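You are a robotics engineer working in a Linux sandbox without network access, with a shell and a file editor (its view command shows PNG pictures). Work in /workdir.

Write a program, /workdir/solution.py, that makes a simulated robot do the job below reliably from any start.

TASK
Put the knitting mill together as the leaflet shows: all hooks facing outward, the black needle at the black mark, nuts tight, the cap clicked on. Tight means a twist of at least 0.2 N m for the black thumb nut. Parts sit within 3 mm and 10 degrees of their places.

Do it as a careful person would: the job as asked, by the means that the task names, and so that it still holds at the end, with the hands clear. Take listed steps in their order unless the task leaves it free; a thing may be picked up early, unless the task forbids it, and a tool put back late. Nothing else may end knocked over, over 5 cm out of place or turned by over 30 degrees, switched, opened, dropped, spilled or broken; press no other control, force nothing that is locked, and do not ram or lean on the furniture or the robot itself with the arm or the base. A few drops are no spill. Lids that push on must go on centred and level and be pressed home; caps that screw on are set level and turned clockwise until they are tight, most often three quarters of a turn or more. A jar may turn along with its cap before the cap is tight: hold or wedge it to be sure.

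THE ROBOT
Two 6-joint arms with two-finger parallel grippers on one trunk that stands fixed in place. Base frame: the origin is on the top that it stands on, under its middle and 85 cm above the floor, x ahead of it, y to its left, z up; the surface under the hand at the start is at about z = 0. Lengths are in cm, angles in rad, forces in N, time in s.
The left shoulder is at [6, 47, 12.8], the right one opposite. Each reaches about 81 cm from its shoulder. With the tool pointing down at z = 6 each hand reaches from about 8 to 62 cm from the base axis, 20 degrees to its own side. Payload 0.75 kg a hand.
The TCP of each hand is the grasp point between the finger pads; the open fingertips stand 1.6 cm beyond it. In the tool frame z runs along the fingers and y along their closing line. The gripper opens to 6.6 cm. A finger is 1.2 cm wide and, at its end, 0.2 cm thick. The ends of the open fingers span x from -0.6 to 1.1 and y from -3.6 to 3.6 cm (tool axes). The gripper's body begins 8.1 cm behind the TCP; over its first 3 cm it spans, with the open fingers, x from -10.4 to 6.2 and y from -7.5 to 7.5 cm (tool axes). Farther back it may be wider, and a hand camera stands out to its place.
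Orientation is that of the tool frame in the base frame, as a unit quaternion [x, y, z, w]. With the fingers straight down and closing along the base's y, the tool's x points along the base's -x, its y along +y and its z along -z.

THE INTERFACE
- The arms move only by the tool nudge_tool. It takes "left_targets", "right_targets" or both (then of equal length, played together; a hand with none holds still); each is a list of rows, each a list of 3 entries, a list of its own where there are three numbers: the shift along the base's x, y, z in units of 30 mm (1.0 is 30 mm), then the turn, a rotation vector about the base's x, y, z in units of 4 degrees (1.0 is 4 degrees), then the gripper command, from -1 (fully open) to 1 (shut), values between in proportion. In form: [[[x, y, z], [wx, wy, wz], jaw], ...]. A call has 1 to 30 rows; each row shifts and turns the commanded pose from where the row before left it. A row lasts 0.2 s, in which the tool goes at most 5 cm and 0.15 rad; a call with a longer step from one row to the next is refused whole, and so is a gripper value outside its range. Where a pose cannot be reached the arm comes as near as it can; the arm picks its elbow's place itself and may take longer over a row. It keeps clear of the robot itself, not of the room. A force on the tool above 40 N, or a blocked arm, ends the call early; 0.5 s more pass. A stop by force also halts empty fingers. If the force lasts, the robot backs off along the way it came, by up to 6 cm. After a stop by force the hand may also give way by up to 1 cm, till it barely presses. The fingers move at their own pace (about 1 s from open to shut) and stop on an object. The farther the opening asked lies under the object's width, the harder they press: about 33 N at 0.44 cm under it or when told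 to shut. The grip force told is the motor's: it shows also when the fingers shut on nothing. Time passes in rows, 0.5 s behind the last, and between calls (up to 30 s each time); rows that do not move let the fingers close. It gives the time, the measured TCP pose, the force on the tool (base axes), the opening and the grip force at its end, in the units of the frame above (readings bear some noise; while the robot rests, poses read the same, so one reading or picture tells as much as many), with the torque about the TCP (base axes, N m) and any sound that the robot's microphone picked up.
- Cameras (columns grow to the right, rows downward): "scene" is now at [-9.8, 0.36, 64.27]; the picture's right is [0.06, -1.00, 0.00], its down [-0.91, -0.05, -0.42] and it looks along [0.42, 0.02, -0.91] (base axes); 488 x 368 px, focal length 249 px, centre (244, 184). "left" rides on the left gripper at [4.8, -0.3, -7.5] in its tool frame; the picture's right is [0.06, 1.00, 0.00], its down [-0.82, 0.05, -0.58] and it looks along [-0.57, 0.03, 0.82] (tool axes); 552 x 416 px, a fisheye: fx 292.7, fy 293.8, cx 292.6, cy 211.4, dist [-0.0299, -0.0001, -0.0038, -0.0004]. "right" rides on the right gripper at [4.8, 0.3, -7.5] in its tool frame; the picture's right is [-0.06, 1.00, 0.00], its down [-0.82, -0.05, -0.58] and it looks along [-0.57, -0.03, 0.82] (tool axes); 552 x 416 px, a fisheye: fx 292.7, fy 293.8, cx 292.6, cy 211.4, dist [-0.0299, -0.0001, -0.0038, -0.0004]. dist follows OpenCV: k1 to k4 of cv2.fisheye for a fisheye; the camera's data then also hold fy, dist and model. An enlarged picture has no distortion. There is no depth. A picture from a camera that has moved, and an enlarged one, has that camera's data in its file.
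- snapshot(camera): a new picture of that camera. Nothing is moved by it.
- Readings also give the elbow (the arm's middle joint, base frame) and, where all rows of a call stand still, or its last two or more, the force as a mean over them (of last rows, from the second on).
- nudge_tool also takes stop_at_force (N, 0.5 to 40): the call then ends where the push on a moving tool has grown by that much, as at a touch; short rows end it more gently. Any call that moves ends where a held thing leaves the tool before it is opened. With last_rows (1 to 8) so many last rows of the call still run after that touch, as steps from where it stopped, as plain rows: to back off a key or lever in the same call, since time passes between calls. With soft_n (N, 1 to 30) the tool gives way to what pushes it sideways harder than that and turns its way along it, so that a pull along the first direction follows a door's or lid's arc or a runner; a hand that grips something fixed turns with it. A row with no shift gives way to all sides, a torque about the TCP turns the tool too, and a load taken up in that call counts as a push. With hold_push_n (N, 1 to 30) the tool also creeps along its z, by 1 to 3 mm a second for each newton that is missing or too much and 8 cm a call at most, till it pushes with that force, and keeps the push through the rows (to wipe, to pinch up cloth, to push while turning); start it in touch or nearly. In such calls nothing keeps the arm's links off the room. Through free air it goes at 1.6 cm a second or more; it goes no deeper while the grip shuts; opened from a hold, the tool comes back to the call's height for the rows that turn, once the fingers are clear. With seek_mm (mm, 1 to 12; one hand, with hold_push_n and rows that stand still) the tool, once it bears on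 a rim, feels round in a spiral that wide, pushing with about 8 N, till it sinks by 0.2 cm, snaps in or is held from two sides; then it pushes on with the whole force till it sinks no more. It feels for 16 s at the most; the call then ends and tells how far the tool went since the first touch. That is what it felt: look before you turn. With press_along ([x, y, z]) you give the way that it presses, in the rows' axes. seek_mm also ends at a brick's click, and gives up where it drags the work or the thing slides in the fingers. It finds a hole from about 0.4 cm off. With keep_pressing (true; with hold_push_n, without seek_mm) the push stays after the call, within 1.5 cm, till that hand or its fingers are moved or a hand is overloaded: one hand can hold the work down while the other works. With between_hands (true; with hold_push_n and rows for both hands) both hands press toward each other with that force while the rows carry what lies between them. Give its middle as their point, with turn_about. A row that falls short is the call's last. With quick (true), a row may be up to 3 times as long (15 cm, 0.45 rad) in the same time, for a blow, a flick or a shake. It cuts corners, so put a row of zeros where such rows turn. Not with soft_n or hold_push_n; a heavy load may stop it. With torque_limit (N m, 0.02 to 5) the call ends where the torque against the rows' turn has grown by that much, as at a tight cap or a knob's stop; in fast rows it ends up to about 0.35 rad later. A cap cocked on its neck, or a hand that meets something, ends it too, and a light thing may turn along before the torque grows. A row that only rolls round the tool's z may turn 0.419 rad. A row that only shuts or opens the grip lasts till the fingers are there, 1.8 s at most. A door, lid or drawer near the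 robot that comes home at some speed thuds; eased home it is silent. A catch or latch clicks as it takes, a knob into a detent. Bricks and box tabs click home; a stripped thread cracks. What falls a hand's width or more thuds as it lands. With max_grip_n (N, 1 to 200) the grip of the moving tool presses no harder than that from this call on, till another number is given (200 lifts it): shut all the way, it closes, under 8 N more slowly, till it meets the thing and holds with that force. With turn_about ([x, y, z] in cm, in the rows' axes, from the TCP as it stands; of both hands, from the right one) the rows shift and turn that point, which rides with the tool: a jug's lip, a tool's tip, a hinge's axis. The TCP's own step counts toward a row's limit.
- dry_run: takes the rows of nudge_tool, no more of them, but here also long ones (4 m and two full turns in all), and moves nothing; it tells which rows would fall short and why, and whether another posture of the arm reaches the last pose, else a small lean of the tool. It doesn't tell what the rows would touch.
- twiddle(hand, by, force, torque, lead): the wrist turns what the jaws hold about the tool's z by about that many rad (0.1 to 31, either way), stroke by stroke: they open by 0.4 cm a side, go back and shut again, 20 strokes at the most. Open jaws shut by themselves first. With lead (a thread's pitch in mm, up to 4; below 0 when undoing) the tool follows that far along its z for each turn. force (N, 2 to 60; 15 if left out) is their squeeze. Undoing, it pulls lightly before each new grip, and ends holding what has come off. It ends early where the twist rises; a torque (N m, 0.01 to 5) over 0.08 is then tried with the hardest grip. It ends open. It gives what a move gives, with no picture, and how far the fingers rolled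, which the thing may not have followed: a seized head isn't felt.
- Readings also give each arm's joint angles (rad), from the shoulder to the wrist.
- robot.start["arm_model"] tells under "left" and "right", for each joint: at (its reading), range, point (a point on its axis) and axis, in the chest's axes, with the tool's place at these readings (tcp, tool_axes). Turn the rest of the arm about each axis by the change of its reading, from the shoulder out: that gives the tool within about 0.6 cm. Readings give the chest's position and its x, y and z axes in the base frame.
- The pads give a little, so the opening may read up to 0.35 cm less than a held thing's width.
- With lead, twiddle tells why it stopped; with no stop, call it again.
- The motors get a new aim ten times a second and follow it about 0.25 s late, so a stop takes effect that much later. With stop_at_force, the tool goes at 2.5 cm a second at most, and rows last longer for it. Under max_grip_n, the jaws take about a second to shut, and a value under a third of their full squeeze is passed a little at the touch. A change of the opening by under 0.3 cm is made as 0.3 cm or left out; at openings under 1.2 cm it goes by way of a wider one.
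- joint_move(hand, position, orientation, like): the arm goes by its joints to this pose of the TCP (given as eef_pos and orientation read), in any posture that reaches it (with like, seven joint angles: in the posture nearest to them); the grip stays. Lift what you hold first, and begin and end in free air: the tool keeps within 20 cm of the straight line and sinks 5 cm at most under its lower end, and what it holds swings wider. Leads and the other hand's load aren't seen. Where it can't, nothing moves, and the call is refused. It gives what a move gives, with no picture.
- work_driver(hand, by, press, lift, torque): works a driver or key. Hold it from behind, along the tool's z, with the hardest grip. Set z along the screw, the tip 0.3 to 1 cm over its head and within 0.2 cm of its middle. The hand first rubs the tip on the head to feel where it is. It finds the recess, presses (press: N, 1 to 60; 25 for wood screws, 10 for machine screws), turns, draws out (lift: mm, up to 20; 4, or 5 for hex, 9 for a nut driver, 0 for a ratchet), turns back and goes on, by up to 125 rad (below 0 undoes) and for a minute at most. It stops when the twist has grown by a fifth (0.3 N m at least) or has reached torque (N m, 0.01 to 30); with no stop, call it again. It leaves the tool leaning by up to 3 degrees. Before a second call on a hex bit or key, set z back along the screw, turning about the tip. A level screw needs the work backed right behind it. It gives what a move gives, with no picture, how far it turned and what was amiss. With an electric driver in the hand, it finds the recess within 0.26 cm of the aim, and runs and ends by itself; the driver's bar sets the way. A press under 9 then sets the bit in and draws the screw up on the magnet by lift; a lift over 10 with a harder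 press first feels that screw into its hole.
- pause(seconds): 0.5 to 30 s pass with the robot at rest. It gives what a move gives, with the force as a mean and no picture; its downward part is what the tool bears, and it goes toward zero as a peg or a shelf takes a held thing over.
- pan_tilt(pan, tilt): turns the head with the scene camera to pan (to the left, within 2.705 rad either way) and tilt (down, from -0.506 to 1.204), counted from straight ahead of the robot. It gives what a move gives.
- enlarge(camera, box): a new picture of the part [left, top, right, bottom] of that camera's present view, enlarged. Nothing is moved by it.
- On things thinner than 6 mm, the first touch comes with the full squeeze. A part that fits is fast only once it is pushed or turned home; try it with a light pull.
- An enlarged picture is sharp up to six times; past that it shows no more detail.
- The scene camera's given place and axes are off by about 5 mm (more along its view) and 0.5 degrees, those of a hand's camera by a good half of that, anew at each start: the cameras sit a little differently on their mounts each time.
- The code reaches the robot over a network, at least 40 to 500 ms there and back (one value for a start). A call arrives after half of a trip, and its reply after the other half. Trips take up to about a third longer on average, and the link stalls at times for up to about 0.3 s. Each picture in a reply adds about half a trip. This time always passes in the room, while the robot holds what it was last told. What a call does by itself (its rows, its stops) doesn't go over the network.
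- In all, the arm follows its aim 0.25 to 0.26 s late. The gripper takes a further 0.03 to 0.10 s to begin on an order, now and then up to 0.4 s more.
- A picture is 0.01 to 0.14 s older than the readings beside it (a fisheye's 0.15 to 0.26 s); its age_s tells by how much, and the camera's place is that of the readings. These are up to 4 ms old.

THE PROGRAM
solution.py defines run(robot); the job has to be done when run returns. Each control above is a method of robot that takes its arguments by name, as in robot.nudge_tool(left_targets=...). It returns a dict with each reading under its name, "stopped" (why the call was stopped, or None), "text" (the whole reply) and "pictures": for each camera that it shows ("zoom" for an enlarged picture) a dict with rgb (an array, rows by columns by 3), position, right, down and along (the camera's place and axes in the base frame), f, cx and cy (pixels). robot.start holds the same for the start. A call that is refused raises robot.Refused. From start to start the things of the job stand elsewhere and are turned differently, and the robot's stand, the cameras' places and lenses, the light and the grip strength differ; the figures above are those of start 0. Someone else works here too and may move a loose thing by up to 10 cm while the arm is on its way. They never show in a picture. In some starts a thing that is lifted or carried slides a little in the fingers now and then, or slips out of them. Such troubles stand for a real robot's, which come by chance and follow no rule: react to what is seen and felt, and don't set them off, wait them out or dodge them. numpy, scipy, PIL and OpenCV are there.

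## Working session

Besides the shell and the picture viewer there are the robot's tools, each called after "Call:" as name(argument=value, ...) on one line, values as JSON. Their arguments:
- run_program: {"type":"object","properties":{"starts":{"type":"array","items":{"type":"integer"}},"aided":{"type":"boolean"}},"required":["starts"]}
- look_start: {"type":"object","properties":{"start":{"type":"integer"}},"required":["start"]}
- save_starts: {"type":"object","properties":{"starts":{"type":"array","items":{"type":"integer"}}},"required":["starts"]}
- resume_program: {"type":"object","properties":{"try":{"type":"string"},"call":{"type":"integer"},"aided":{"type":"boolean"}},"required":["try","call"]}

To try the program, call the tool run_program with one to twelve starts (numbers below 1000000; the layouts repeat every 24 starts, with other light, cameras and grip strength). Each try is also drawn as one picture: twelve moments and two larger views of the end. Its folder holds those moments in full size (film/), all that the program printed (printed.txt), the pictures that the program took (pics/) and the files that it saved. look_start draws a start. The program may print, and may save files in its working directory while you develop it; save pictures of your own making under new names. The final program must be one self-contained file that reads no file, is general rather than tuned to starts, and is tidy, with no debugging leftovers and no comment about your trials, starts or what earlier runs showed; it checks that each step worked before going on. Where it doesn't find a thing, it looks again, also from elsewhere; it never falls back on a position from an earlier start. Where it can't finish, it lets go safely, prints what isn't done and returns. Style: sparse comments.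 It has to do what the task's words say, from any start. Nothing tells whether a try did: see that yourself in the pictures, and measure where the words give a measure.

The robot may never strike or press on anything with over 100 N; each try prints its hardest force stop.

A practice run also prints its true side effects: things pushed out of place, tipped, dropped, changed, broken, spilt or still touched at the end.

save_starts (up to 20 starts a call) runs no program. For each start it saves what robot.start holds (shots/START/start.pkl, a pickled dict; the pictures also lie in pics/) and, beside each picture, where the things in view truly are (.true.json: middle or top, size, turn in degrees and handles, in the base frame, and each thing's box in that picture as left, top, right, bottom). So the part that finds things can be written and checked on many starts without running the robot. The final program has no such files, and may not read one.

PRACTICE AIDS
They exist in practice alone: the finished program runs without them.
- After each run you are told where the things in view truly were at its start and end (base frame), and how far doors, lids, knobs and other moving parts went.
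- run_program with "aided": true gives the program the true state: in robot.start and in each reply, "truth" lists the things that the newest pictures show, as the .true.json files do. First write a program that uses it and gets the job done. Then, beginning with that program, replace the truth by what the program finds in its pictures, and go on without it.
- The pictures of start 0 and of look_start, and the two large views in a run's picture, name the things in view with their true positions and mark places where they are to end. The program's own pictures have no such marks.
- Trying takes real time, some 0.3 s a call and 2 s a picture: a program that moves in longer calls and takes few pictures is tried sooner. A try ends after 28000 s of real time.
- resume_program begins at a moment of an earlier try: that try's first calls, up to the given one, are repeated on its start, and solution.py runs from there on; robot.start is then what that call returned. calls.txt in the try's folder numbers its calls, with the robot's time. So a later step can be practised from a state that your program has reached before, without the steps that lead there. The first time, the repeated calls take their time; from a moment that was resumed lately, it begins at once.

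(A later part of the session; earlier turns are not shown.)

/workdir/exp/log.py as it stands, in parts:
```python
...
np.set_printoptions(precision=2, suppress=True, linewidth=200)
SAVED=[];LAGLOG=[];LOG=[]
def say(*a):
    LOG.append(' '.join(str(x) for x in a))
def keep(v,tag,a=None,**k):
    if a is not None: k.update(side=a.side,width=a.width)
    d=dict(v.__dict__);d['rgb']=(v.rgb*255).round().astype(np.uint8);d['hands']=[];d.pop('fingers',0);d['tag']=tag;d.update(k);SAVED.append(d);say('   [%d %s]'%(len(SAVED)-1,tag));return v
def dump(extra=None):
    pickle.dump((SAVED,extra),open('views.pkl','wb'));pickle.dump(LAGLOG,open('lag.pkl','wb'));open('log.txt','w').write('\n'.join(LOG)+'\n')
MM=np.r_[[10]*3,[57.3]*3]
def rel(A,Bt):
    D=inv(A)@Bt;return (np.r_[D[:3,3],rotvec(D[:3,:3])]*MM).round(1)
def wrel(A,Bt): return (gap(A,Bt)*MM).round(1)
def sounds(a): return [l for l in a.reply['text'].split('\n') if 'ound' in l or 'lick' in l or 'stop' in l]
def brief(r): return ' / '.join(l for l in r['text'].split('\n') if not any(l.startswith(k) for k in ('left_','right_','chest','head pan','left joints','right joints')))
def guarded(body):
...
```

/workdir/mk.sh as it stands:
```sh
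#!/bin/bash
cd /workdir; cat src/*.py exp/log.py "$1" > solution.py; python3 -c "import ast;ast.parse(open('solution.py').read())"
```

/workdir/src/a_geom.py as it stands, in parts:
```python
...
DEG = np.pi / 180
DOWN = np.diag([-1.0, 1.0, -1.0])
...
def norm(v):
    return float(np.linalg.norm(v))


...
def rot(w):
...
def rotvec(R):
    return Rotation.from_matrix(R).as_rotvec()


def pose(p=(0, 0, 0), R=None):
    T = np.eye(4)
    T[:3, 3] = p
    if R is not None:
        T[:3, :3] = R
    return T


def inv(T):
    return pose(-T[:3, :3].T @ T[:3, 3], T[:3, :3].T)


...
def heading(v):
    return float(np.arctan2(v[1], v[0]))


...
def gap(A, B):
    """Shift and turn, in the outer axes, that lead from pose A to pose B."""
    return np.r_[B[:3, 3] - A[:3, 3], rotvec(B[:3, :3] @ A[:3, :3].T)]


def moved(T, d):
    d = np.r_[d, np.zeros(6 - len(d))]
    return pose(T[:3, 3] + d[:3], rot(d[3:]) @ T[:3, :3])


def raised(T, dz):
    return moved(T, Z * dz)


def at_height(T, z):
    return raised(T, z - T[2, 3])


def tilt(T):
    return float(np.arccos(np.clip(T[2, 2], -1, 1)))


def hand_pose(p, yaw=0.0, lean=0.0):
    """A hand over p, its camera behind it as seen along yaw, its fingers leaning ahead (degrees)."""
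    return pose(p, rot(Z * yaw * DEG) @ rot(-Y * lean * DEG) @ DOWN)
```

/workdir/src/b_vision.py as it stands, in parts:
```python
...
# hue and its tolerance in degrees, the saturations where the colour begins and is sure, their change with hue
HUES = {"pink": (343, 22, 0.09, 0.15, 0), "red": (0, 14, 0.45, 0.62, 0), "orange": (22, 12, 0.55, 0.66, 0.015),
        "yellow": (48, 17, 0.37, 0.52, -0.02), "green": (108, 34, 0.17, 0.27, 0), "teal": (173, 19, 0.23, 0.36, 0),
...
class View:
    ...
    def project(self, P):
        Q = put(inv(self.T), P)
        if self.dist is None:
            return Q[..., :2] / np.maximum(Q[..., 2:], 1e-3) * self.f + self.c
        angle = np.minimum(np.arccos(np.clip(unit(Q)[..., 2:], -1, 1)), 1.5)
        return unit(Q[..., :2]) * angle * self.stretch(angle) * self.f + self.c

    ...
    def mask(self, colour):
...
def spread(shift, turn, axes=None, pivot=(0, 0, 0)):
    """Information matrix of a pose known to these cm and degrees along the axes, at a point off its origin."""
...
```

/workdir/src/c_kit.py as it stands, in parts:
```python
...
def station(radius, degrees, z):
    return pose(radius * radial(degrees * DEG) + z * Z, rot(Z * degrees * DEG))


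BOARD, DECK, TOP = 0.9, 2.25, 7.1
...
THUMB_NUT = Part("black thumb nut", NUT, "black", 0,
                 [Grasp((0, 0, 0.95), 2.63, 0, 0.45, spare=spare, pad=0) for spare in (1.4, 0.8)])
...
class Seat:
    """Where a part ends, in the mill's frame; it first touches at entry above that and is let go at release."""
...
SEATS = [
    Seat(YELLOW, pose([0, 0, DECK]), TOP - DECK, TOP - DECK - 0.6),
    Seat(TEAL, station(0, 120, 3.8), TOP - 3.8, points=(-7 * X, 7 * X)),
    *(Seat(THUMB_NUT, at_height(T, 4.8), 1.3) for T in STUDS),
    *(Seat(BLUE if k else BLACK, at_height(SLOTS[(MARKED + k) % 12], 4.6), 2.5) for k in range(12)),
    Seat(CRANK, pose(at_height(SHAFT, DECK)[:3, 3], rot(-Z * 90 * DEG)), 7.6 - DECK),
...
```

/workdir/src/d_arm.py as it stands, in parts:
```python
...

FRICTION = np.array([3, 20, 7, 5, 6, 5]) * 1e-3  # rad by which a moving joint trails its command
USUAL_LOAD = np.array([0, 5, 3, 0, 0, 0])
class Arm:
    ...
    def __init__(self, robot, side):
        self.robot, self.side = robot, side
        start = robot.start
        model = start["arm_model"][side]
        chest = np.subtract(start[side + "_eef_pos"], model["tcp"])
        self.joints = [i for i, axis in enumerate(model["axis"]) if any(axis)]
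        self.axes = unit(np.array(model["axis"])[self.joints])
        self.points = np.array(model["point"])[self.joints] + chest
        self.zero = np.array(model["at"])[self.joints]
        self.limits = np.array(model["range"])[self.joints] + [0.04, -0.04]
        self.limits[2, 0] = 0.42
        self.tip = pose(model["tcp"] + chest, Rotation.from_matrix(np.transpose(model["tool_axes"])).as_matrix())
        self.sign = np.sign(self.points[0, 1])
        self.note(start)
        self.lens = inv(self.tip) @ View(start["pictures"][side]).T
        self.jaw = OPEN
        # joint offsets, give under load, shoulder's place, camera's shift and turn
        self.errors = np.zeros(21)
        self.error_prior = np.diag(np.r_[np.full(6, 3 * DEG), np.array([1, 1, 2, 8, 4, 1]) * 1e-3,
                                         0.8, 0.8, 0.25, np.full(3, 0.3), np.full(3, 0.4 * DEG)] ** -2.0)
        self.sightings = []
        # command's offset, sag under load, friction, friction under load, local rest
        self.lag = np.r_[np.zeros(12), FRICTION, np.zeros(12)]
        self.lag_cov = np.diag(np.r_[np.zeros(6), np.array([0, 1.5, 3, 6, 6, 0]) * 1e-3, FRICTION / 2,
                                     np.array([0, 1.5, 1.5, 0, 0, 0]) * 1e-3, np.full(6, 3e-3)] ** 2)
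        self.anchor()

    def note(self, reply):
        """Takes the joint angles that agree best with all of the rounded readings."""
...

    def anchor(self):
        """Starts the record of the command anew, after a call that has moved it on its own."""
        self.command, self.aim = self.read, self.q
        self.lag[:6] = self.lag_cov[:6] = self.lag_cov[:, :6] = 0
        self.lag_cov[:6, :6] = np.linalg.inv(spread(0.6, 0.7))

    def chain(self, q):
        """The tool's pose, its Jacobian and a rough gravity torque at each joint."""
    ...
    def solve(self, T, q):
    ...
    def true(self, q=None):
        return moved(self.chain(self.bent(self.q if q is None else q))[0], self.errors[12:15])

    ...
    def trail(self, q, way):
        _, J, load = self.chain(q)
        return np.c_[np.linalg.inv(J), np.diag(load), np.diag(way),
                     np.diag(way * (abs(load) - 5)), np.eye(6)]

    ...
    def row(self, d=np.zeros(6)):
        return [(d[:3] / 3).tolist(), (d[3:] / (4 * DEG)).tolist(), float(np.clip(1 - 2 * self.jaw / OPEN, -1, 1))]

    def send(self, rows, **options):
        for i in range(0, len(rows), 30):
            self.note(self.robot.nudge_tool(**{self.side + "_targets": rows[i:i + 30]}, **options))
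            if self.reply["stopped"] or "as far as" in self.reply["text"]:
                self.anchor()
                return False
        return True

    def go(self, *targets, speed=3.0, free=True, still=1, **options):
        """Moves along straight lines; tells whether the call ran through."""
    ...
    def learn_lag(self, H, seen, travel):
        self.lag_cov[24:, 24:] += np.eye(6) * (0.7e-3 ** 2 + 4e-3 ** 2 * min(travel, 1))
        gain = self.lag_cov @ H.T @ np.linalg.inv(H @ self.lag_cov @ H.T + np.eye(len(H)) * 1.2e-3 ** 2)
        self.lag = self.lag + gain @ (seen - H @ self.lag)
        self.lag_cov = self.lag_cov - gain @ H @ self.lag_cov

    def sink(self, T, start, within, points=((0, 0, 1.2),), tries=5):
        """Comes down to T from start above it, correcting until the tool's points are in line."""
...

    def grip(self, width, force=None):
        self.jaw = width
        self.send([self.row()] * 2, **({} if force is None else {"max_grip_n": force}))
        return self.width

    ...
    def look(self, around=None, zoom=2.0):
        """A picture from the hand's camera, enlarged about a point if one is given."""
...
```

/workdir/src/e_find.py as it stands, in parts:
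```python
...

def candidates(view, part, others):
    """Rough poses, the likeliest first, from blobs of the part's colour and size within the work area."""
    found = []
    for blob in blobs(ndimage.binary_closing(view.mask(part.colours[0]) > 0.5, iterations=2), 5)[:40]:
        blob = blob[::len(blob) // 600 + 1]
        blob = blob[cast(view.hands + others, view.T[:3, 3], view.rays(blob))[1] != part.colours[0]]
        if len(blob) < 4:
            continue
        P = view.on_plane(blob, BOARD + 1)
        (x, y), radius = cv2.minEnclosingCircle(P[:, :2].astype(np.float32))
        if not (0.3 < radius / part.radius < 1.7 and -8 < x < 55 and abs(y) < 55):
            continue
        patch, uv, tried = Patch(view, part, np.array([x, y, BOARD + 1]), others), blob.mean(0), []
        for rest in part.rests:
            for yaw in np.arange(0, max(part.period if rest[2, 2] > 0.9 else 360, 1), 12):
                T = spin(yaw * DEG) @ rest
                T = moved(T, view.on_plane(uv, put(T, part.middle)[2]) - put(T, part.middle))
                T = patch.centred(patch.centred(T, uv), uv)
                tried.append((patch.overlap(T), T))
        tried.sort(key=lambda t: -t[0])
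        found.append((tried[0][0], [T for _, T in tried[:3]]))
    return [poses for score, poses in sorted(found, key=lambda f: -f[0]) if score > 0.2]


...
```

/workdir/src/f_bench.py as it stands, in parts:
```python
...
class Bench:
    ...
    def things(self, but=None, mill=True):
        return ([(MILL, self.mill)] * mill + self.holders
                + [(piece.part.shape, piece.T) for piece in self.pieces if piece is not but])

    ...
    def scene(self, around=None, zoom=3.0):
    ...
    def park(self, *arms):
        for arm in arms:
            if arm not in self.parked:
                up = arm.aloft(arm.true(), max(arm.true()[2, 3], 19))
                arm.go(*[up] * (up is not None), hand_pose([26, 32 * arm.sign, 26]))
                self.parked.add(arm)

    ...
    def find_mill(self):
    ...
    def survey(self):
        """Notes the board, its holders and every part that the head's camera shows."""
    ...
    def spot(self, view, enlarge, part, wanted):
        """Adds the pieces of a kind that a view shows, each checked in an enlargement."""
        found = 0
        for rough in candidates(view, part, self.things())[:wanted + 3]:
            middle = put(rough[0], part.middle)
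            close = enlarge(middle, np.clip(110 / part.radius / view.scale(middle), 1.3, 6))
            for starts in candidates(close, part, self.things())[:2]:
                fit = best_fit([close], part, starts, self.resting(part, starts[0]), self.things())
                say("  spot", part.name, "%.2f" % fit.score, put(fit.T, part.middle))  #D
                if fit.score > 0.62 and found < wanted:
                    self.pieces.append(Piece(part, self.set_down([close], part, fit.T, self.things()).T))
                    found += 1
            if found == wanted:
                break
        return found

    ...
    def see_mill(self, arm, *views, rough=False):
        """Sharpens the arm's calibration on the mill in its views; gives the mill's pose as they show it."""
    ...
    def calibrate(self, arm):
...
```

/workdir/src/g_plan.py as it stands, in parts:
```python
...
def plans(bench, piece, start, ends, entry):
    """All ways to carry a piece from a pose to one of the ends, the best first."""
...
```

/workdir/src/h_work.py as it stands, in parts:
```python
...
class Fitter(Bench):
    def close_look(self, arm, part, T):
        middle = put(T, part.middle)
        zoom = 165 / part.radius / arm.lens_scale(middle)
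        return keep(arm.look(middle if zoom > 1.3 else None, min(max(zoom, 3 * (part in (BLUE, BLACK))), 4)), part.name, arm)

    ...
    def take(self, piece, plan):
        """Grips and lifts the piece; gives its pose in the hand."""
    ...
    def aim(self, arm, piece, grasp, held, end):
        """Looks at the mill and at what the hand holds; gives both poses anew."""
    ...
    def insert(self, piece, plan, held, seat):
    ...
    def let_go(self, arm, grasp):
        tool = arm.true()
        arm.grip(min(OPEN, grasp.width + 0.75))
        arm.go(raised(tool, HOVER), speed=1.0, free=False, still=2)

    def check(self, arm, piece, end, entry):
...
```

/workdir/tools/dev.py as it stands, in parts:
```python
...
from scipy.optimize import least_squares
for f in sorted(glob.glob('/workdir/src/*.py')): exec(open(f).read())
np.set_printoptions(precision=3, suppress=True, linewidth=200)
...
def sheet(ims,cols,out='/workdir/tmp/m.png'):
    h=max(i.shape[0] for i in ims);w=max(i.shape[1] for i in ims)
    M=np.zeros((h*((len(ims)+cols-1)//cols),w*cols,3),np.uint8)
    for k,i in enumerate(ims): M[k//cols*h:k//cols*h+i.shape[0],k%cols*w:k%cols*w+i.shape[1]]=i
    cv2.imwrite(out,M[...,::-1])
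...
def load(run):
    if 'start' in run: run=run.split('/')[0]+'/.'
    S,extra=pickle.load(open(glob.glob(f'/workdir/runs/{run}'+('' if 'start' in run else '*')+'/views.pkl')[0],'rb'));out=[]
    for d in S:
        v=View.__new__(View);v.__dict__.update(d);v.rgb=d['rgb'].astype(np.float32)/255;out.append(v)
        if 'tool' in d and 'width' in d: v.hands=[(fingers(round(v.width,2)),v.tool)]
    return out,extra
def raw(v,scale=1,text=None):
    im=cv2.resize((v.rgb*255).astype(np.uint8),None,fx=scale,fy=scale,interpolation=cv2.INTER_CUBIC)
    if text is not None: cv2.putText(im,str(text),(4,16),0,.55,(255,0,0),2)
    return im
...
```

View /workdir/start0/pics/000_scene.png

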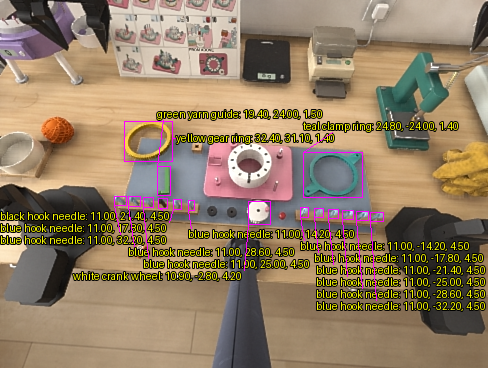

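```bash
cd /workdir && cat runs/016_start0/log.txt | cut -c1-260 | tail -110; ls runs/016_start0 tools/mock.py; wc -l tools/mock.py
```

```text
== teal clamp ring 4 0.1s right cost 0.58 t 110.0 yaws [130, 120]
   [17 teal clamp ring]
  inspect 0.90 0.66 [-1.6  0.7  0.4 -0.   0.5  0. ]
    sink 0.9 [[0.4, 1.5, 9.9]] [ 0.4 -1.1  0.5]
    sink 0.0 [[0.1, 1.1, -0.1]] [ 0.1 -0.1  0.1]
  at grasp [-0.1  1.1  0.3  0.2 -0.1 -0.1]
  width 2.61 [-0.2  1.  -0.2  0.2 -0.1 -0.1]
   [18 wide]
   [19 teal clamp ring]
   mill 0.64 n 435 [ 0.2 -0.6  0.7  0.  -0.1  0. ]
  in hand 0.78 0.52 [ 0.3 -0.  -0.5 -0.   0.2  0.1] width 2.61
    sink 0.5 [[-1.1, 0.9, 4.2], [-1.1, 0.9, 3.7]] [ 0.1 -0.2  0. ]
    sink 0.0 [[0.2, 1.8, 0.6], [0.2, 1.8, 0.5]] [ 0.2 -0.  -0. ]
    sink 0.0 [[0.8, 1.5, 0.4], [0.9, 1.5, 0.6]] [ 0.2  0.1 -0. ]
    sink 0.0 [[0.9, 1.4, 0.5], [1.0, 1.4, 0.6]] [ 0.2  0.1 -0. ]
    sink 0.0 [[1.2, 1.0, 0.4], [1.3, 1.0, 0.5]] [ 0.2  0.1 -0. ]
    sink 0.0 [[0.6, -0.2, -1.3], [0.6, -0.2, -0.8]] [-0.   0.2 -0. ]
   [20 wide]
   [21 teal clamp ring]
   mill 0.67 n 470 [ 0.3 -0.3  0.7  0.  -0.1  0. ]
  in hand 0.76 0.50 [-0.1 -0.1 -0.3  0.  -0.1  0. ] width 2.61
    sink 0.1 [[0.1, -0.4, 1.0], [0.1, -0.4, 1.0]] [-0.  0. -0.]
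    sink 0.0 [[-0.7, 0.3, -0.5], [-0.5, 0.4, -1.1]] [ 0.  -0.3 -0.1]
    sink 0.0 [[-1.9, -1.9, -1.2], [-1.8, -1.9, -1.1]] [-0.6  0.  -0.1]
    sink 0.0 [[0.5, 1.0, -1.6], [0.2, 0.8, -2.2]] [ 0.2 -0.2  0.1]
    sink 0.0 [[-0.9, -1.9, -2.9], [-1.2, -2.1, -2.3]] [-0.6  0.2  0.1]
    sink 0.0 [[0.7, 0.4, -2.3], [0.6, 0.3, -2.2]] [0.1 0.  0. ]
   lower 3.10 [ 0.9  0.8 31.6  0.1 -0.4 -0.1] [1.1, 2.9, 4.1] []
   lower 2.70 [ 1.   0.5 29.1  0.2 -0.3  0. ] [1.1, 2.3, 5.3] []
   lower 1.50 [ 0.7  0.4 16.8  0.2 -0.2  0.2] [0.8, 2.3, 4.5] []
   lower 0.30 [ 0.6  0.3  5.6  0.3 -0.2  0.1] [1.8, 2.8, 5.1] []
   lower 0.00 [ 0.4  0.2  2.   0.3 -0.1  0.1] [1.8, 2.4, 4.1] []
   lower -0.30 [ 0.7  0.7 -0.4  0.3 -0.2  0.1] [2.6, 3.7, 9.8] []
   [22 down]
   [23 teal clamp ring]
  check 0.77 0.42 [-0.2  0.6 -0.  -0.5  0.6  0.2]
== black thumb nut 12 1.0s left cost 0.07 t 159.5 yaws [-80, -60]
   [24 black thumb nut]
  inspect 0.64 0.23 [-0.5  0.3  1.5  0.7 -0.1 -0. ]
    sink 0.9 [[0.8, 0.4, 9.5]] [-0.1  0.2 -0.2]
    sink 0.0 [[0.5, -0.1, -0.3]] [-0.  -0.1  0.1]
  at grasp [ 0.4  0.9 -1.8  0.1 -0.   0.2]
  width 2.53 [ 0.2  1.  -2.   0.1 -0.   0.1]
   [25 wide]
   [26 black thumb nut]
   mill 0.67 n 247 [-0.1  1.   0.4 -0.   0.3  0.1]
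  in hand 0.63 0.31 [ 0.7  0.8  0.7 -0.1  1.1 -1.5] width 2.53
    sink 0.5 [[0.6, -0.3, 3.2]] [-0.2  0.1 -0.1]
    sink 0.0 [[-0.0, 0.6, -0.6]] [-0.1  0.1 -0.1]
   [27 wide]
   [28 black thumb nut]
   mill 0.68 n 224 [-0.1  0.5  0.2 -0.   0.1  0.1]
  in hand 0.62 0.31 [ 0.   0.  -0.1 -0.   0.3 -0.5] width 2.53
    sink 0.1 [[0.4, -0.3, 2.1]] [-0.1  0.1 -0.1]
    sink 0.0 [[-0.1, 0.4, -0.4]] [-0.   0.  -0.1]
   lower 1.10 [-0.2 -0.3 11.4 -0.3 -0.  -0.3] [0.9, -1.8, 5.4] []
   lower 0.70 [-0.  -0.7 11.3 -0.4 -0.1 -0.3] [0.7, -2.1, 13.9] []
   lower 0.00 [ 1.2 -1.2  5.4 -0.7 -0.3  0. ] [4.0, -6.3, 16.8] []
   [29 down]
t: 287.8 / stopped: the force on the tool changed by as much as was asked; the commanded pose is now the measured one / fingers rolled: 2.793 / strokes: 2 [  -1.2   -3.9   11.4    2.3   -0.5 -101.5] [-0.22, -0.13, 0.03] 6.57
   [30 black thumb nut]
   [31 tw]
t: 367.8 / fingers rolled: 5.48 / strokes: 4 [  -1.8   -3.8    5.3    4.2    0.1 -154.3] [-0.31, -0.04, 0.05] 6.53
   [32 black thumb nut]
   [33 tw]
t: 407.0 / fingers rolled: 1.518 / strokes: 4 / stopped: the arm has no room for the strokes [  -4.2   -3.3    4.6    4.     0.5 -164.6] [0.26, 0.07, 0.07] 2.64
   [34 black thumb nut]
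   [35 tw]
   [36 black thumb nut]
  check 0.57 0.31 [-3.6 -1.4  4.7  0.5 -2.8 -1.5]
== black thumb nut 6 1.3s right cost 0.55 t 218.3 yaws [80, 60]
   [37 black thumb nut]
  inspect 0.66 0.29 [-2.1  0.7  2.  -0.7  0.1 -0. ]
    sink 0.9 [[-0.7, -2.5, 6.7]] [-0.1  0.6  0.1]
    sink 0.0 [[-0.6, 1.0, 1.5]] [-0.1 -0.2  0.1]
  at grasp [-0.4  0.4  0.3  0.2  0.1 -0.1]
  width 2.55 [-0.4  0.3  0.   0.2  0.1 -0.1]
   [38 wide]
   [39 black thumb nut]
   mill 0.71 n 213 [-3.7 -0.7 -0.8 -0.5 -0.1  0.5]
  in hand 0.61 0.26 [-0.5  0.   0.7  0.2  0.9  2.2] width 2.55
    sink 0.5 [[-0.3, 0.1, 1.7]] [ 0.  -0.   0.1]
    sink 0.0 [[-0.2, -0.2, 1.7]] [ 0.1 -0.1  0. ]
   [40 wide]
   [41 black thumb nut]
   mill 0.70 n 192 [-3.5 -0.3 -0.5 -0.4 -0.1  0.5]
  in hand 0.61 0.25 [-0.  -0.1  0.1 -0.5 -0.3 -0.2] width 2.55
    sink 0.1 [[1.1, -0.6, 3.2]] [ 0.3 -0.2  0.1]
    sink 0.0 [[1.2, -0.0, 3.0]] [ 0.2 -0.3 -0.1]
    sink 0.0 [[0.8, 0.3, 0.1]] [ 0.1 -0.2 -0.2]
    sink 0.0 [[-1.5, -0.9, -0.7]] [-0.3  0.3 -0.1]
    sink 0.0 [[-1.2, -1.1, -2.8]] [-0.2  0.5 -0.1]
    sink 0.0 [[0.0, 1.4, -2.8]] [-0.2 -0.2  0.3]
   lower 1.10 [ 1.3  0.5 11.6  0.2 -0.4  0. ] [6.7, 11.4, -0.2] []
   lower 0.70 [ 0.7  0.9  8.7  0.3 -0.3  0. ] [0.8, 1.3, 5.2] []
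   lower 0.00 [ 0.7  0.8  5.3  0.5 -0.4  0. ] [2.7, 4.6, 18.0] []
   [42 down]
t: 527.6 / stopped: the force on the tool changed by as much as was asked; the commanded pose is now the measured one / fingers rolled: 2.897 / strokes: 3 [  -0.7    0.3   -0.8   -1.6    0.1 -175. ] [0.21, -0.23, 0.09] 6.55
   [43 black thumb nut]
   [44 tw]
t: 603.5 / fingers rolled: 0.017 / strokes: 2 [   2.9    0.5   -4.    -3.1   -0.  -176.1] [0.2, -0.17, -0.02] 6.55
   [45 black thumb nut]
   [46 tw]
t: 674.8 / stopped: the force on the tool changed by as much as was asked; the commanded pose is now the measured one / fingers rolled: 0.559 / strokes: 3 [   1.6    0.5   -5.1   -4.1    0.1 -171.9] [0.32, -0.07, -0.01] 6.6
   [47 black thumb nut]
   [48 tw]
   [49 black thumb nut]
  check 0.53 0.28 [ 1.9  0.9  6.2 -0.3 -1.4 -0.1]
   [50 scene]
   [51 scene]
tools/mock.py

runs/016_start0:
calls.txt
film
film.png
lag.pkl
log.txt
pics
printed.txt
solution.py
views.pkl
30 tools/mock.py
```

```bash
cd /workdir && cat tools/lagfit.py; cat tools/mock.py; python3 - <<'E'
import json
d=json.load(open('shots/0/pics/'+sorted(__import__('os').listdir('shots/0/pics'))[-1])) if 0 else None
import glob
print(glob.glob('shots/0/**',recursive=True))
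for f in glob.glob('shots/0/pics/*scene*.true.json'): print(open(f).read()[:3000])
E
```

```text
# replays the logged moves with variants of the lag filter
exec(open('/workdir/tools/dev.py').read())
class R: pass
def replay(path,tool=True,qb=0,ql=.7e-3,qt=4e-3,r=1.2e-3,upto=10**9,show=False):
    L=pickle.load(open(path+'/lag.pkl','rb'))[:upto];rb=R();rb.start=pickle.load(open('/workdir/shots/0/start.pkl','rb'))
    A={s:Arm(rb,s) for s in('left','right')};out=[]
    for e in L:
        if len(e)<8: continue
        side,q0,qs,aim,way,driven,free,q=e;a=A[side]
        if not free: continue
        H=a.trail(q,way)
        T,J,_=a.chain(q);H[:,:6]=np.linalg.inv(J)
        if tool: H[:,3:6]=H[:,3:6]@T[:3,:3]
        seen=aim-q;res=(seen-H@a.lag)*driven;travel=norm(q[:5]-q0[:5])
        out.append((travel,*(J@res)[:3]*10,*res*1e3))
        H,seen=H[driven],seen[driven]
        a.lag_cov[24:,24:]+=np.eye(6)*(ql**2+qt**2*min(travel,1));a.lag_cov[12:18,12:18]+=np.eye(6)*qb**2*min(travel,1)
        g=a.lag_cov@H.T@np.linalg.inv(H@a.lag_cov@H.T+np.eye(len(H))*r**2);a.lag=a.lag+g@(seen-H@a.lag);a.lag_cov=a.lag_cov-g@H@a.lag_cov
    o=np.array(out)[8:];big=o[:,0]>.15
    if show:
        for a in A.values(): print(a.lag[:6],(a.lag[6:]*1e3).round(1))
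    return 'big %s small %s | %s'%(np.sqrt((o[big,1:4]**2).mean(0)).round(2),np.sqrt((o[~big,1:4]**2).mean(0)).round(2),np.sqrt((o[~big,4:]**2).mean(0)).round(1))
if __name__=='__main__':
    p='/workdir/runs/016_start0';n=int(sys.argv[1])
    for k in (dict(tool=False),dict(show=True),dict(qb=2e-3),dict(qt=2e-3),dict(r=2e-3),dict(r=2e-3,ql=.3e-3),dict(r=2.5e-3,ql=.3e-3,qb=2e-3,qt=3e-3)): print(k,replay(p,upto=n,**k))
"""kinematic stand-in for the robot: catches crashes and unreachable poses, no real pictures"""
import runpy,pickle,sys,copy,os
import numpy as np
G=runpy.run_path('/workdir/solution.py')
pose,moved,gap,Rotation=G['pose'],G['moved'],G['gap'],G['Rotation']
class Mock:
    class Refused(Exception): pass
    def __init__(s,n=0):
        s.start=pickle.load(open(f'/workdir/shots/{n}/start.pkl','rb'));s.r=dict(s.start)
        s.a={h:G['Arm'](s,h) for h in('left','right')};s.C={h:a.read for h,a in s.a.items()};s.q={h:a.q for h,a in s.a.items()};s.t=0
    def nudge_tool(s,**k):
        r=dict(s.r);r['text']=''
        for h,a in s.a.items():
            rows=k.get(h+'_targets',[]);assert len(rows)<=30
            for row in rows:
                d=np.r_[np.array(row[0])*3,np.radians(row[1])*4];assert np.linalg.norm(d[:3])<=5 and np.linalg.norm(d[3:])<=.15
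                s.C[h]=moved(s.C[h],d);qc=a.solve(s.C[h],s.q[h]);b=np.array([3,22,7,5,6,5])*1e-3;qc=qc+np.array([0,8,14,0,-5,0])*1e-3
                s.q[h]=np.clip(s.q[h],qc-b,qc+b);r[h+'_grip_width']=(1-row[2])*3.3;s.t+=.2
            T=a.chain(s.q[h])[0];r[h+'_eef_pos']=T[:3,3].tolist();r[h+'_orientation']=Rotation.from_matrix(T[:3,:3]).as_quat().tolist();r[h+'_joint angles']=np.insert(s.q[h],2,0).tolist()
        s.t+=.7;r['t']=round(s.t,1);s.r=r;return r
    def pic(s,camera):
        p=dict(s.start['pictures'][camera])
        if camera in s.a:
            a=s.a[camera];T=a.chain(s.q[camera])[0]@a.lens;p.update(position=T[:3,3],right=T[:3,0],down=T[:3,1],along=T[:3,2])
        return p
    def snapshot(s,camera): return {'pictures':{camera:s.pic(camera)}}
    def enlarge(s,camera,box): return {'pictures':{'zoom':s.pic(camera)}}
    def pan_tilt(s,**k): return s.r
os.makedirs('/workdir/tmp/mock',exist_ok=True);os.chdir('/workdir/tmp/mock')
G['run'](Mock())
['shots/0/', 'shots/0/start.pkl', 'shots/0/pics', 'shots/0/pics/000_scene.png', 'shots/0/pics/000_left.json', 'shots/0/pics/000_left.png', 'shots/0/pics/000_scene.json', 'shots/0/pics/000_scene.true.json', 'shots/0/pics/000_right.true.json', 'shots/0/pics/000_right.png', 'shots/0/pics/000_left.true.json', 'shots/0/pics/000_right.json']
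{"time_s": 0.0, "things": [{"name": "yellow gear ring", "centre": [32.4, 31.1, 1.4], "size": [14.0, 14.0, 1.4], "yaw": -71.0, "tilt": 6, "foot_top_z": [-0.2, 2.9], "box": [124, 121, 172, 161]}, {"name": "teal clamp ring", "centre": [24.8, -24.0, 1.4], "size": [22.2, 13.8, 1.0], "yaw": -50.0, "tilt": 0, "foot_top_z": [0.9, 1.9], "box": [303, 152, 362, 197]}, {"name": "black hook needle", "centre": [11.0, 21.4, 4.5], "size": [1.3, 0.6, 7.1], "yaw": -180.0, "tilt": 0, "foot_top_z": [0.9, 8.0], "box": [158, 198, 167, 208]}, {"name": "blue hook needle", "centre": [11.0, 17.8, 4.5], "size": [1.3, 0.6, 7.1], "yaw": -180.0, "tilt": 0, "foot_top_z": [0.9, 8.0], "box": [173, 199, 181, 209]}, {"name": "blue hook needle", "centre": [11.0, 14.2, 4.5], "size": [1.3, 0.6, 7.1], "yaw": -180.0, "tilt": 0, "foot_top_z": [0.9, 8.0], "box": [188, 200, 194, 210]}, {"name": "blue hook needle", "centre": [11.0, -14.2, 4.5], "size": [1.3, 0.6, 7.1], "yaw": -180.0, "tilt": 0, "foot_top_z": [0.9, 8.0], "box": [300, 207, 308, 217]}, {"name": "blue hook needle", "centre": [11.0, -17.8, 4.5], "size": [1.3, 0.6, 7.1], "yaw": -180.0, "tilt": 0, "foot_top_z": [0.9, 8.0], "box": [314, 208, 323, 217]}, {"name": "blue hook needle", "centre": [11.0, -21.4, 4.5], "size": [1.3, 0.6, 7.1], "yaw": -180.0, "tilt": 0, "foot_top_z": [0.9, 8.0], "box": [328, 209, 338, 218]}, {"name": "blue hook needle", "centre": [11.0, -25.0, 4.5], "size": [1.3, 0.6, 7.1], "yaw": -180.0, "tilt": 0, "foot_top_z": [0.9, 8.0], "box": [342, 210, 353, 219]}, {"name": "blue hook needle", "centre": [11.0, -28.6, 4.5], "size": [1.3, 0.6, 7.1], "yaw": -180.0, "tilt": 0, "foot_top_z": [0.9, 8.0], "box": [356, 211, 368, 220]}, {"name": "blue hook needle", "centre": [11.0, -32.2, 4.5], "size": [1.3, 0.6, 7.1], "yaw": -180.0, "tilt": 0, "foot_top_z":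 [0.9, 8.0], "box": [370, 212, 383, 221]}, {"name": "blue hook needle", "centre": [11.0, 32.2, 4.5], "size": [1.3, 0.6, 7.1], "yaw": -180.0, "tilt": 0, "foot_top_z": [0.9, 8.0], "box": [114, 196, 126, 205]}, {"name": "blue hook needle", "centre": [11.0, 28.6, 4.5], "size": [1.3, 0.6, 7.1], "yaw": -180.0, "tilt": 0, "foot_top_z": [0.9, 8.0], "box": [128, 196, 140, 206]}, {"name": "blue hook needle", "centre": [11.0, 25.0, 4.5], "size": [1.3, 0.6, 7.1], "yaw": -180.0, "tilt": 0, "foot_top_z": [0.9, 8.0], "box": [143, 197, 153, 207]}, {"name": "white crank wheel", "centre": [10.9, -2.8, 4.2], "size": [5.4, 5.4, 6.6], "yaw": -90.0, "tilt": 0, "foot_top_z": [0.9, 7.5], "box": [248, 201, 270, 224]}, {"name": "green yarn guide", "centre": [19.4, 24.0, 1.5], "size": [3.2, 1.3, 8.5], "yaw": -78.0, "tilt": 90, "foot_top_z": [0.8, 2.2], "box": [157, 166, 170, 195]}]}
```

```bash
cd /workdir && python3 - <<'E'
import re
p='src/d_arm.py';s=open(p).read()
s=s.replace("FRICTION = np.array([3, 20, 7, 5, 6, 5]) * 1e-3","FRICTION = np.array([2.5, 14, 4, 3, 3.5, 3]) * 1e-3")
s=s.replace('''        _, J, load = self.chain(q)
        return np.c_[np.linalg.inv(J), np.diag(load), np.diag(way),
                     np.diag(way * (abs(load) - 5)), np.eye(6)]''','''        T, J, load = self.chain(q)
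        offset = np.linalg.inv(J)
        return np.c_[offset[:, :3], offset[:, 3:] @ T[:3, :3], np.diag(load), np.diag(way),
                     np.diag(way * (abs(load) - 5)), np.eye(6)]''')
s=s.replace("np.eye(6) * (0.7e-3 ** 2 + 4e-3 ** 2 * min(travel, 1))","np.eye(6) * (0.5e-3 ** 2 + 4e-3 ** 2 * min(travel, 1))").replace("np.eye(len(H)) * 1.2e-3 ** 2","np.eye(len(H)) * 1.6e-3 ** 2")
s=s.replace('''    def anchor(self):
        """Starts the record of the command anew, after a call that has moved it on its own."""
        self.command, self.aim = self.read, self.q
        self.lag[:6] = self.lag_cov[:6] = self.lag_cov[:, :6] = 0
        self.lag_cov[:6, :6] = np.linalg.inv(spread(0.6, 0.7))
''','''    def anchor(self, doubt=1.0):
        """Starts the record of the command anew, after a call that has moved it on its own."""
        self.command, self.aim = self.read, self.q
        self.lag[:6] = self.lag_cov[:6] = self.lag_cov[:, :6] = 0
        self.lag_cov[:6, :6] = np.linalg.inv(spread(0.6 * doubt, 0.7 * doubt))
        LAGLOG.append((self.side, "anchor", self.q, self.reply["text"][-300:]))  #D
''')
s=s.replace('''                self.anchor()
                return False''','''                self.anchor(0.3 if "now the measured" in self.reply["text"] else 1)
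                return False''')
s=s.replace('''    def grip(self''','''    def roll(self, angle, step=0.4, **options):
        """Turns the last joint alone, clockwise as seen from the wrist; tells whether the call ran through."""
        count = int(abs(angle) / step) + 1
        axis = self.command[:3, :3] @ rot(-self.lag[3:6]) @ Z
        d = np.r_[0, 0, 0, axis * angle / count]
        self.command = moved(self.command, d * count)
        self.aim = self.aim + np.eye(6)[5] * angle * self.spin
        return self.send([self.row(d)] * count + [self.row()] * 2, **options)

    def grip(self''')
s=s.replace('''        self.sign = np.sign(self.points[0, 1])
''','''        self.sign, self.spin = np.sign(self.points[0, 1]), np.sign(self.axes[5] @ self.tip[:3, 2])
''')
open(p,'w').write(s)
p='tools/dev.py';s=open(p).read()
s=s.replace("for f in sorted(glob","LAGLOG=[]\ndef say(*a): print(*a)\ndef keep(v,*a,**k): return v\ndef rel(A,Bt):\n    D=inv(A)@Bt;return (np.r_[D[:3,3],rotvec(D[:3,:3])]*np.r_[[10]*3,[57.3]*3]).round(1)\ndef wrel(A,Bt): return (gap(A,Bt)*np.r_[[10]*3,[57.3]*3]).round(1)\nfor f in sorted(glob",1)
open(p,'w').write(s)
E
python3 - <<'E'
exec(open('/workdir/tools/dev.py').read())
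V,e=load('016_start0')
w=V[0];print(w.tag,w.rgb.shape)
m=w.mask('orange')
P=np.array([1,24,1.5]);u=w.project(P);print(u)
x,y=u.astype(int)
hsv=cv2.cvtColor(w.rgb,cv2.COLOR_RGB2HSV)
print(hsv[y-6:y+7,x-7:x+8,0].round());print(hsv[y-6:y+7,x-7:x+8,1].round(2))
a=cv2.resize(raw(w)[y-30:y+30,x-40:x+40],None,fx=6,fy=6,interpolation=cv2.INTER_NEAREST)
b=cv2.resize((np.dstack([m]*3)*255).astype(np.uint8)[y-30:y+30,x-40:x+40],None,fx=6,fy=6,interpolation=cv2.INTER_NEAREST)
sheet([a,b],2)
E
```

```text
scene (368, 488, 3)
[146.338 247.181]
[[32. 32. 32. 31. 31. 31. 31. 31. 31. 32. 32. 32. 32. 32. 31.]
 [32. 31. 31. 32. 32. 32. 31. 32. 32. 33. 32. 33. 32. 31. 32.]
 [33. 32. 31. 32. 32. 32. 32. 32. 33. 33. 33. 33. 32. 32. 32.]
 [32. 31. 31. 32. 31. 32. 32. 33. 32. 33. 33. 32. 33. 32. 33.]
 [30. 31. 31. 32. 32. 32. 33. 32. 32. 33. 32. 32. 32. 32. 34.]
 [27. 29. 30. 32. 32. 32. 33. 33. 32. 32. 33. 33. 33. 33. 33.]
 [24. 26. 28. 30. 31. 31. 31. 32. 32. 32. 33. 33. 32. 32. 31.]
 [24. 24. 24. 26. 29. 31. 31. 31. 31. 32. 32. 32. 33. 33. 32.]
 [23. 23. 23. 25. 29. 30. 31. 31. 32. 32. 32. 33. 33. 33. 33.]
 [22. 22. 22. 25. 29. 31. 31. 32. 33. 32. 32. 33. 32. 32. 34.]
 [22. 23. 23. 25. 28. 30. 32. 33. 33. 33. 32. 32. 33. 33. 33.]
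 [23. 22. 24. 28. 30. 31. 31. 32. 33. 33. 33. 32. 33. 32. 32.]
 [23. 24. 26. 29. 30. 30. 31. 32. 33. 33. 32. 33. 33. 33. 32.]]
[[0.44 0.44 0.45 0.45 0.45 0.45 0.45 0.44 0.44 0.45 0.45 0.45 0.45 0.45 0.44]
 [0.43 0.43 0.44 0.44 0.44 0.44 0.44 0.45 0.44 0.44 0.44 0.44 0.45 0.45 0.44]
 [0.43 0.43 0.44 0.45 0.44 0.45 0.45 0.45 0.44 0.44 0.44 0.43 0.43 0.44 0.43]
 [0.42 0.43 0.44 0.43 0.42 0.43 0.44 0.43 0.43 0.43 0.42 0.42 0.43 0.42 0.43]
 [0.43 0.43 0.42 0.42 0.41 0.42 0.42 0.41 0.42 0.42 0.41 0.41 0.4  0.41 0.42]
 [0.51 0.47 0.43 0.42 0.41 0.42 0.41 0.4  0.41 0.4  0.4  0.4  0.4  0.4  0.41]
 [0.59 0.53 0.47 0.44 0.41 0.42 0.41 0.41 0.42 0.41 0.41 0.41 0.41 0.41 0.42]
 [0.64 0.72 0.7  0.53 0.44 0.44 0.43 0.43 0.44 0.44 0.43 0.44 0.44 0.44 0.44]
 [0.71 0.87 0.83 0.7  0.49 0.45 0.44 0.43 0.44 0.45 0.44 0.44 0.44 0.44 0.45]
 [0.85 0.88 0.78 0.59 0.44 0.43 0.43 0.43 0.43 0.43 0.42 0.42 0.43 0.43 0.43]
 [0.91 0.84 0.72 0.5  0.44 0.44 0.43 0.43 0.44 0.42 0.42 0.42 0.42 0.42 0.41]
 [0.87 0.77 0.62 0.47 0.43 0.44 0.43 0.43 0.43 0.42 0.41 0.42 0.42 0.41 0.42]
 [0.81 0.71 0.54 0.44 0.43 0.44 0.43 0.42 0.42 0.42 0.42 0.42 0.42 0.41 0.42]]
```

View /workdir/tmp/m.png

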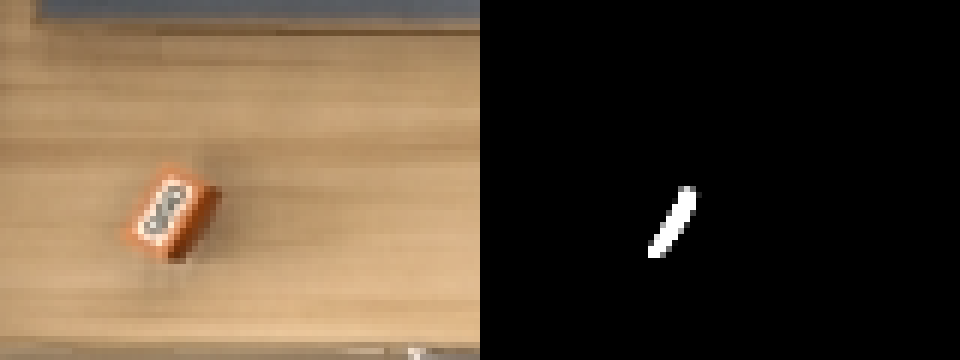

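```bash
cd /workdir && python3 - <<'E'
p='src/e_find.py';s=open(p).read()
s=s.replace("def candidates(view, part, others):","def candidates(view, part, others, least=0.2):")
s=s.replace("if score > 0.2]","if score > least]")
open(p,'w').write(s)
p='src/f_bench.py';s=open(p).read()
s=s.replace("for rough in candidates(view, part, self.things())[:wanted + 3]:","for rough in candidates(view, part, self.things(), 0.05)[:wanted + 4]:")
open(p,'w').write(s)
p='src/b_vision.py';s=open(p).read()
s=s.replace('"orange": (22, 12, 0.55, 0.66, 0.015)','"orange": (22, 12, 0.5, 0.62, 0.02)')
open(p,'w').write(s)
p='src/c_kit.py';s=open(p).read()
s=s.replace("station(0, 120, 3.8), TOP - 3.8","station(0, 120, 3.9), TOP - 3.9")
s=s.replace("Seat(THUMB_NUT, at_height(T, 4.8), 1.3)","Seat(THUMB_NUT, at_height(T, 4.9), 1.2, 0.4)")
open(p,'w').write(s)
E
cat > exp/e17.py <<'E'
def body(B,robot):
    for a in B.arms:
        T=hand_pose([28,32*a.sign,33])
        r=robot.joint_move(hand=a.side,position=T[:3,3].tolist(),orientation=Rotation.from_matrix(T[:3,:3]).as_quat().tolist())
        a.note(r);say(brief(r),wrel(T,a.read));a.anchor();a.command=T;a.aim=a.solve(T,a.q)
    B.find_mill();B.survey()
    for a in B.arms: B.calibrate(a);say(a.side,'offset',a.lag[:6]*MM,(a.lag[6:]*1e3).round(1))
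    for seat in SEATS[:4]:
        end=B.mill@seat.T
        piece=min((p for p in B.pieces if p.part is seat.part and p.seat is None),key=lambda p:norm(p.middle-end[:3,3]))
        P=plans(B,piece,piece.T,[(end,0)],seat.entry);plan=P[0];arm=plan.arm
        say('==',seat.part.name,len(P),arm.side,'cost %.2f'%plan.cost,'t',arm.reply['t'],'yaws',[round(heading(-(T@plan.grasp.T)[:3,0])/DEG) for T in (plan.start,plan.end)])
        held=B.take(piece,plan)
        held,end,above=B.insert(piece,plan,held,seat)
        if seat.part is THUMB_NUT:
            def st(tag): say('    ',tag,'t',arm.reply['t'],'q6 %.3f lag %.3f'%(arm.q[5],arm.aim[5]-arm.q[5]),((arm.true()@held)[:3,3]-end[:3,3])*10,'tilt %.1f'%(180-tilt(arm.true())/DEG),arm.reply[arm.side+'_wrist_force'],arm.reply[arm.side+'_torque'],arm.width,arm.reply[arm.side+'_grasp_force'],sounds(arm))
            tight=False
            for stroke in range(8):
                arm.grip(0,12);st('grip')
                while not tight:
                    room_=2.85-arm.q[5]*arm.spin
                    if room_<.1: break
                    ok=arm.roll(min(room_,1.5),.15,torque_limit=.15);st('roll')
                    if not ok:
                        arm.grip(0,200);st('hard')
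                        for k in range(4):
                            ok=arm.roll(.03,.01);st('fine')
                            if abs(arm.reply[arm.side+'_torque'][2])>.35: tight=True;break
                        if not tight: arm.grip(0,12)
                tool=arm.true();z=(tool@held)[2,3]
                arm.grip(4.0);st('open')
                if tight: break
                arm.roll(-2.8*1-arm.q[5]*arm.spin);st('back')
                mill=B.see_mill(arm,keep(arm.look(),'wide',arm))
                keep(B.close_look(arm,piece.part,end),'nut',arm)
                if mill is not None: end=mill@seat.T
                goal=pose(at_height(end,z)[:3,3]+Z*(plan.grasp.T[2,3]),rot(Z*heading(-arm.true()[:3,0]))@DOWN);held=inv(goal)@at_height(end,z)
                arm.go(raised(goal,.8),still=2);arm.sink(goal,.4,.06);st('centred')
                arm.grip(0,12);arm.go(raised(goal,-.3),free=False)
        B.let_go(arm,plan.grasp);piece.seat=seat;piece.holder=None
        B.check(arm,piece,end,seat.entry)
        B.see_mill(arm,keep(arm.look(),'wide',arm))
    for a in B.arms: say(a.side,'offset',a.lag[:6]*MM,(a.lag[6:]*1e3).round(1))
    B.park(*B.arms);B.scene();B.scene(B.mill[:3,3]+4*Z,4)
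run=guarded(body)
E
./mk.sh exp/e17.py
```

```text
(no output)
```

Call:
run_program(starts=[0,5])

```text
start 0: the program ran to its end; ended at 84 s after 53 calls; force stops 10, the hardest at 47 N; side effects: eyelet press lever is still touched; picture: runs/017_start0/film.png
truly, at the start (base frame, cm): yellow gear ring middle [32.4, 31.1, 1.4], turned -71.0 degrees; teal clamp ring middle [24.8, -24.0, 1.4], turned -50.0 degrees; black hook needle middle [11.0, 21.4, 4.5], turned -180.0 degrees; blue hook needle middle [11.0, 17.8, 4.5], turned -180.0 degrees; blue hook needle middle [11.0, 14.2, 4.5], turned -180.0 degrees; blue hook needle middle [11.0, -14.2, 4.5], turned -180.0 degrees; blue hook needle middle [11.0, -17.8, 4.5], turned -180.0 degrees; blue hook needle middle [11.0, -21.4, 4.5], turned -180.0 degrees; blue hook needle middle [11.0, -25.0, 4.5], turned -180.0 degrees; blue hook needle middle [11.0, -28.6, 4.5], turned -180.0 degrees; blue hook needle middle [11.0, -32.2, 4.5], turned -180.0 degrees; blue hook needle middle [11.0, 32.2, 4.5], turned -180.0 degrees; blue hook needle middle [11.0, 28.6, 4.5], turned -180.0 degrees; blue hook needle middle [11.0, 25.0, 4.5], turned -180.0 degrees; white crank wheel middle [10.9, -2.8, 4.2], turned -90.0 degrees; green yarn guide middle [19.4, 24.0, 1.5], turned -78.0 degrees
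truly, at the end (base frame, cm): yellow gear ring middle [32.4, 31.1, 1.4], turned -71.0 degrees; teal clamp ring middle [24.8, -24.0, 1.4], turned -50.0 degrees; black hook needle middle [11.0, 21.4, 4.5], turned -180.0 degrees; blue hook needle middle [11.0, 17.8, 4.5], turned -180.0 degrees; blue hook needle middle [11.0, 14.2, 4.5], turned -180.0 degrees; blue hook needle middle [11.0, -14.2, 4.5], turned -180.0 degrees; blue hook needle middle [11.0, -17.8, 4.5], turned -180.0 degrees; blue hook needle middle [11.0, -21.4, 4.5], turned -180.0 degrees; blue hook needle middle [11.0, -25.0, 4.5], turned -180.0 degrees; blue hook needle middle [11.0, -28.6, 4.5], turned -180.0 degrees; blue hook needle middle [11.0, -32.2, 4.5], turned -180.0 degrees; blue hook needle middle [11.0, 32.2, 4.5], turned -180.0 degrees; blue hook needle middle [11.0, 28.6, 4.5], turned -180.0 degrees; blue hook needle middle [11.0, 25.0, 4.5], turned -180.0 degrees; white crank wheel middle [10.9, -2.8, 4.2], turned -90.0 degrees; green yarn guide middle [19.4, 24.0, 1.5], turned -78.0 degrees
Traceback (most recent call last):
  File "solution.py", line 1358, in run
    try: body(B,robot)
         ~~~~^^^^^^^^^
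  File "solution.py", line 1369, in body
    for a in B.arms: B.calibrate(a);say(a.side,'offset',a.lag[:6]*MM,(a.lag[6:]*1e3).round(1))
                     ~~~~~~~~~~~^^^
  File "solution.py", line 1176, in calibrate
    raise Trouble(f"the {arm.side} camera does not show the mill well enough")
<run_path>.Trouble: the right camera does not show the mill well enough

start 5: the program ran to its end; ended at 80 s after 53 calls; force stops 9, the hardest at 45 N; side effects: none; picture: runs/017_start5/film.png
truly, at the start (base frame, cm): yellow gear ring middle [26.3, 34.4, 1.6], turned 64.0 degrees; teal clamp ring middle [24.8, -24.0, 1.4], turned -50.0 degrees; black hook needle middle [11.0, 21.4, 4.5], turned 180.0 degrees; blue hook needle middle [11.0, 17.8, 4.5], turned 180.0 degrees; blue hook needle middle [11.0, 14.2, 4.5], turned 180.0 degrees; blue hook needle middle [11.0, -14.2, 4.5], turned 180.0 degrees; blue hook needle middle [11.0, -17.8, 4.5], turned 180.0 degrees; blue hook needle middle [11.0, -21.4, 4.5], turned 180.0 degrees; blue hook needle middle [11.0, -25.0, 4.5], turned 180.0 degrees; blue hook needle middle [11.0, -28.6, 4.5], turned 180.0 degrees; blue hook needle middle [11.0, -32.2, 4.5], turned 180.0 degrees; blue hook needle middle [11.0, 32.2, 4.5], turned 180.0 degrees; blue hook needle middle [11.0, 28.6, 4.5], turned 180.0 degrees; blue hook needle middle [11.0, 25.0, 4.5], turned 180.0 degrees; white crank wheel middle [10.9, -2.8, 4.2], turned -90.0 degrees; green yarn guide middle [19.3, 14.8, 1.5], turned -91.0 degrees
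truly, at the end (base frame, cm): yellow gear ring middle [26.3, 34.4, 1.6], turned 64.0 degrees; teal clamp ring middle [24.8, -24.0, 1.4], turned -50.0 degrees; black hook needle middle [11.0, 21.4, 4.5], turned 180.0 degrees; blue hook needle middle [11.0, 17.8, 4.5], turned 180.0 degrees; blue hook needle middle [11.0, 14.2, 4.5], turned 180.0 degrees; blue hook needle middle [11.0, -14.2, 4.5], turned 180.0 degrees; blue hook needle middle [11.0, -17.8, 4.5], turned 180.0 degrees; blue hook needle middle [11.0, -21.4, 4.5], turned 180.0 degrees; blue hook needle middle [11.0, -25.0, 4.5], turned 180.0 degrees; blue hook needle middle [11.0, -28.6, 4.5], turned 180.0 degrees; blue hook needle middle [11.0, -32.2, 4.5], turned 180.0 degrees; blue hook needle middle [11.0, 32.2, 4.5], turned 180.0 degrees; blue hook needle middle [11.0, 28.6, 4.5], turned 180.0 degrees; blue hook needle middle [11.0, 25.0, 4.5], turned 180.0 degrees; white crank wheel middle [10.9, -2.8, 4.2], turned -90.0 degrees; green yarn guide middle [19.3, 14.8, 1.5], turned -91.0 degrees
Traceback (most recent call last):
  File "solution.py", line 1358, in run
    try: body(B,robot)
         ~~~~^^^^^^^^^
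  File "solution.py", line 1369, in body
    for a in B.arms: B.calibrate(a);say(a.side,'offset',a.lag[:6]*MM,(a.lag[6:]*1e3).round(1))
                     ~~~~~~~~~~~^^^
  File "solution.py", line 1176, in calibrate
    raise Trouble(f"the {arm.side} camera does not show the mill well enough")
<run_path>.Trouble: the right camera does not show the mill well enough
```

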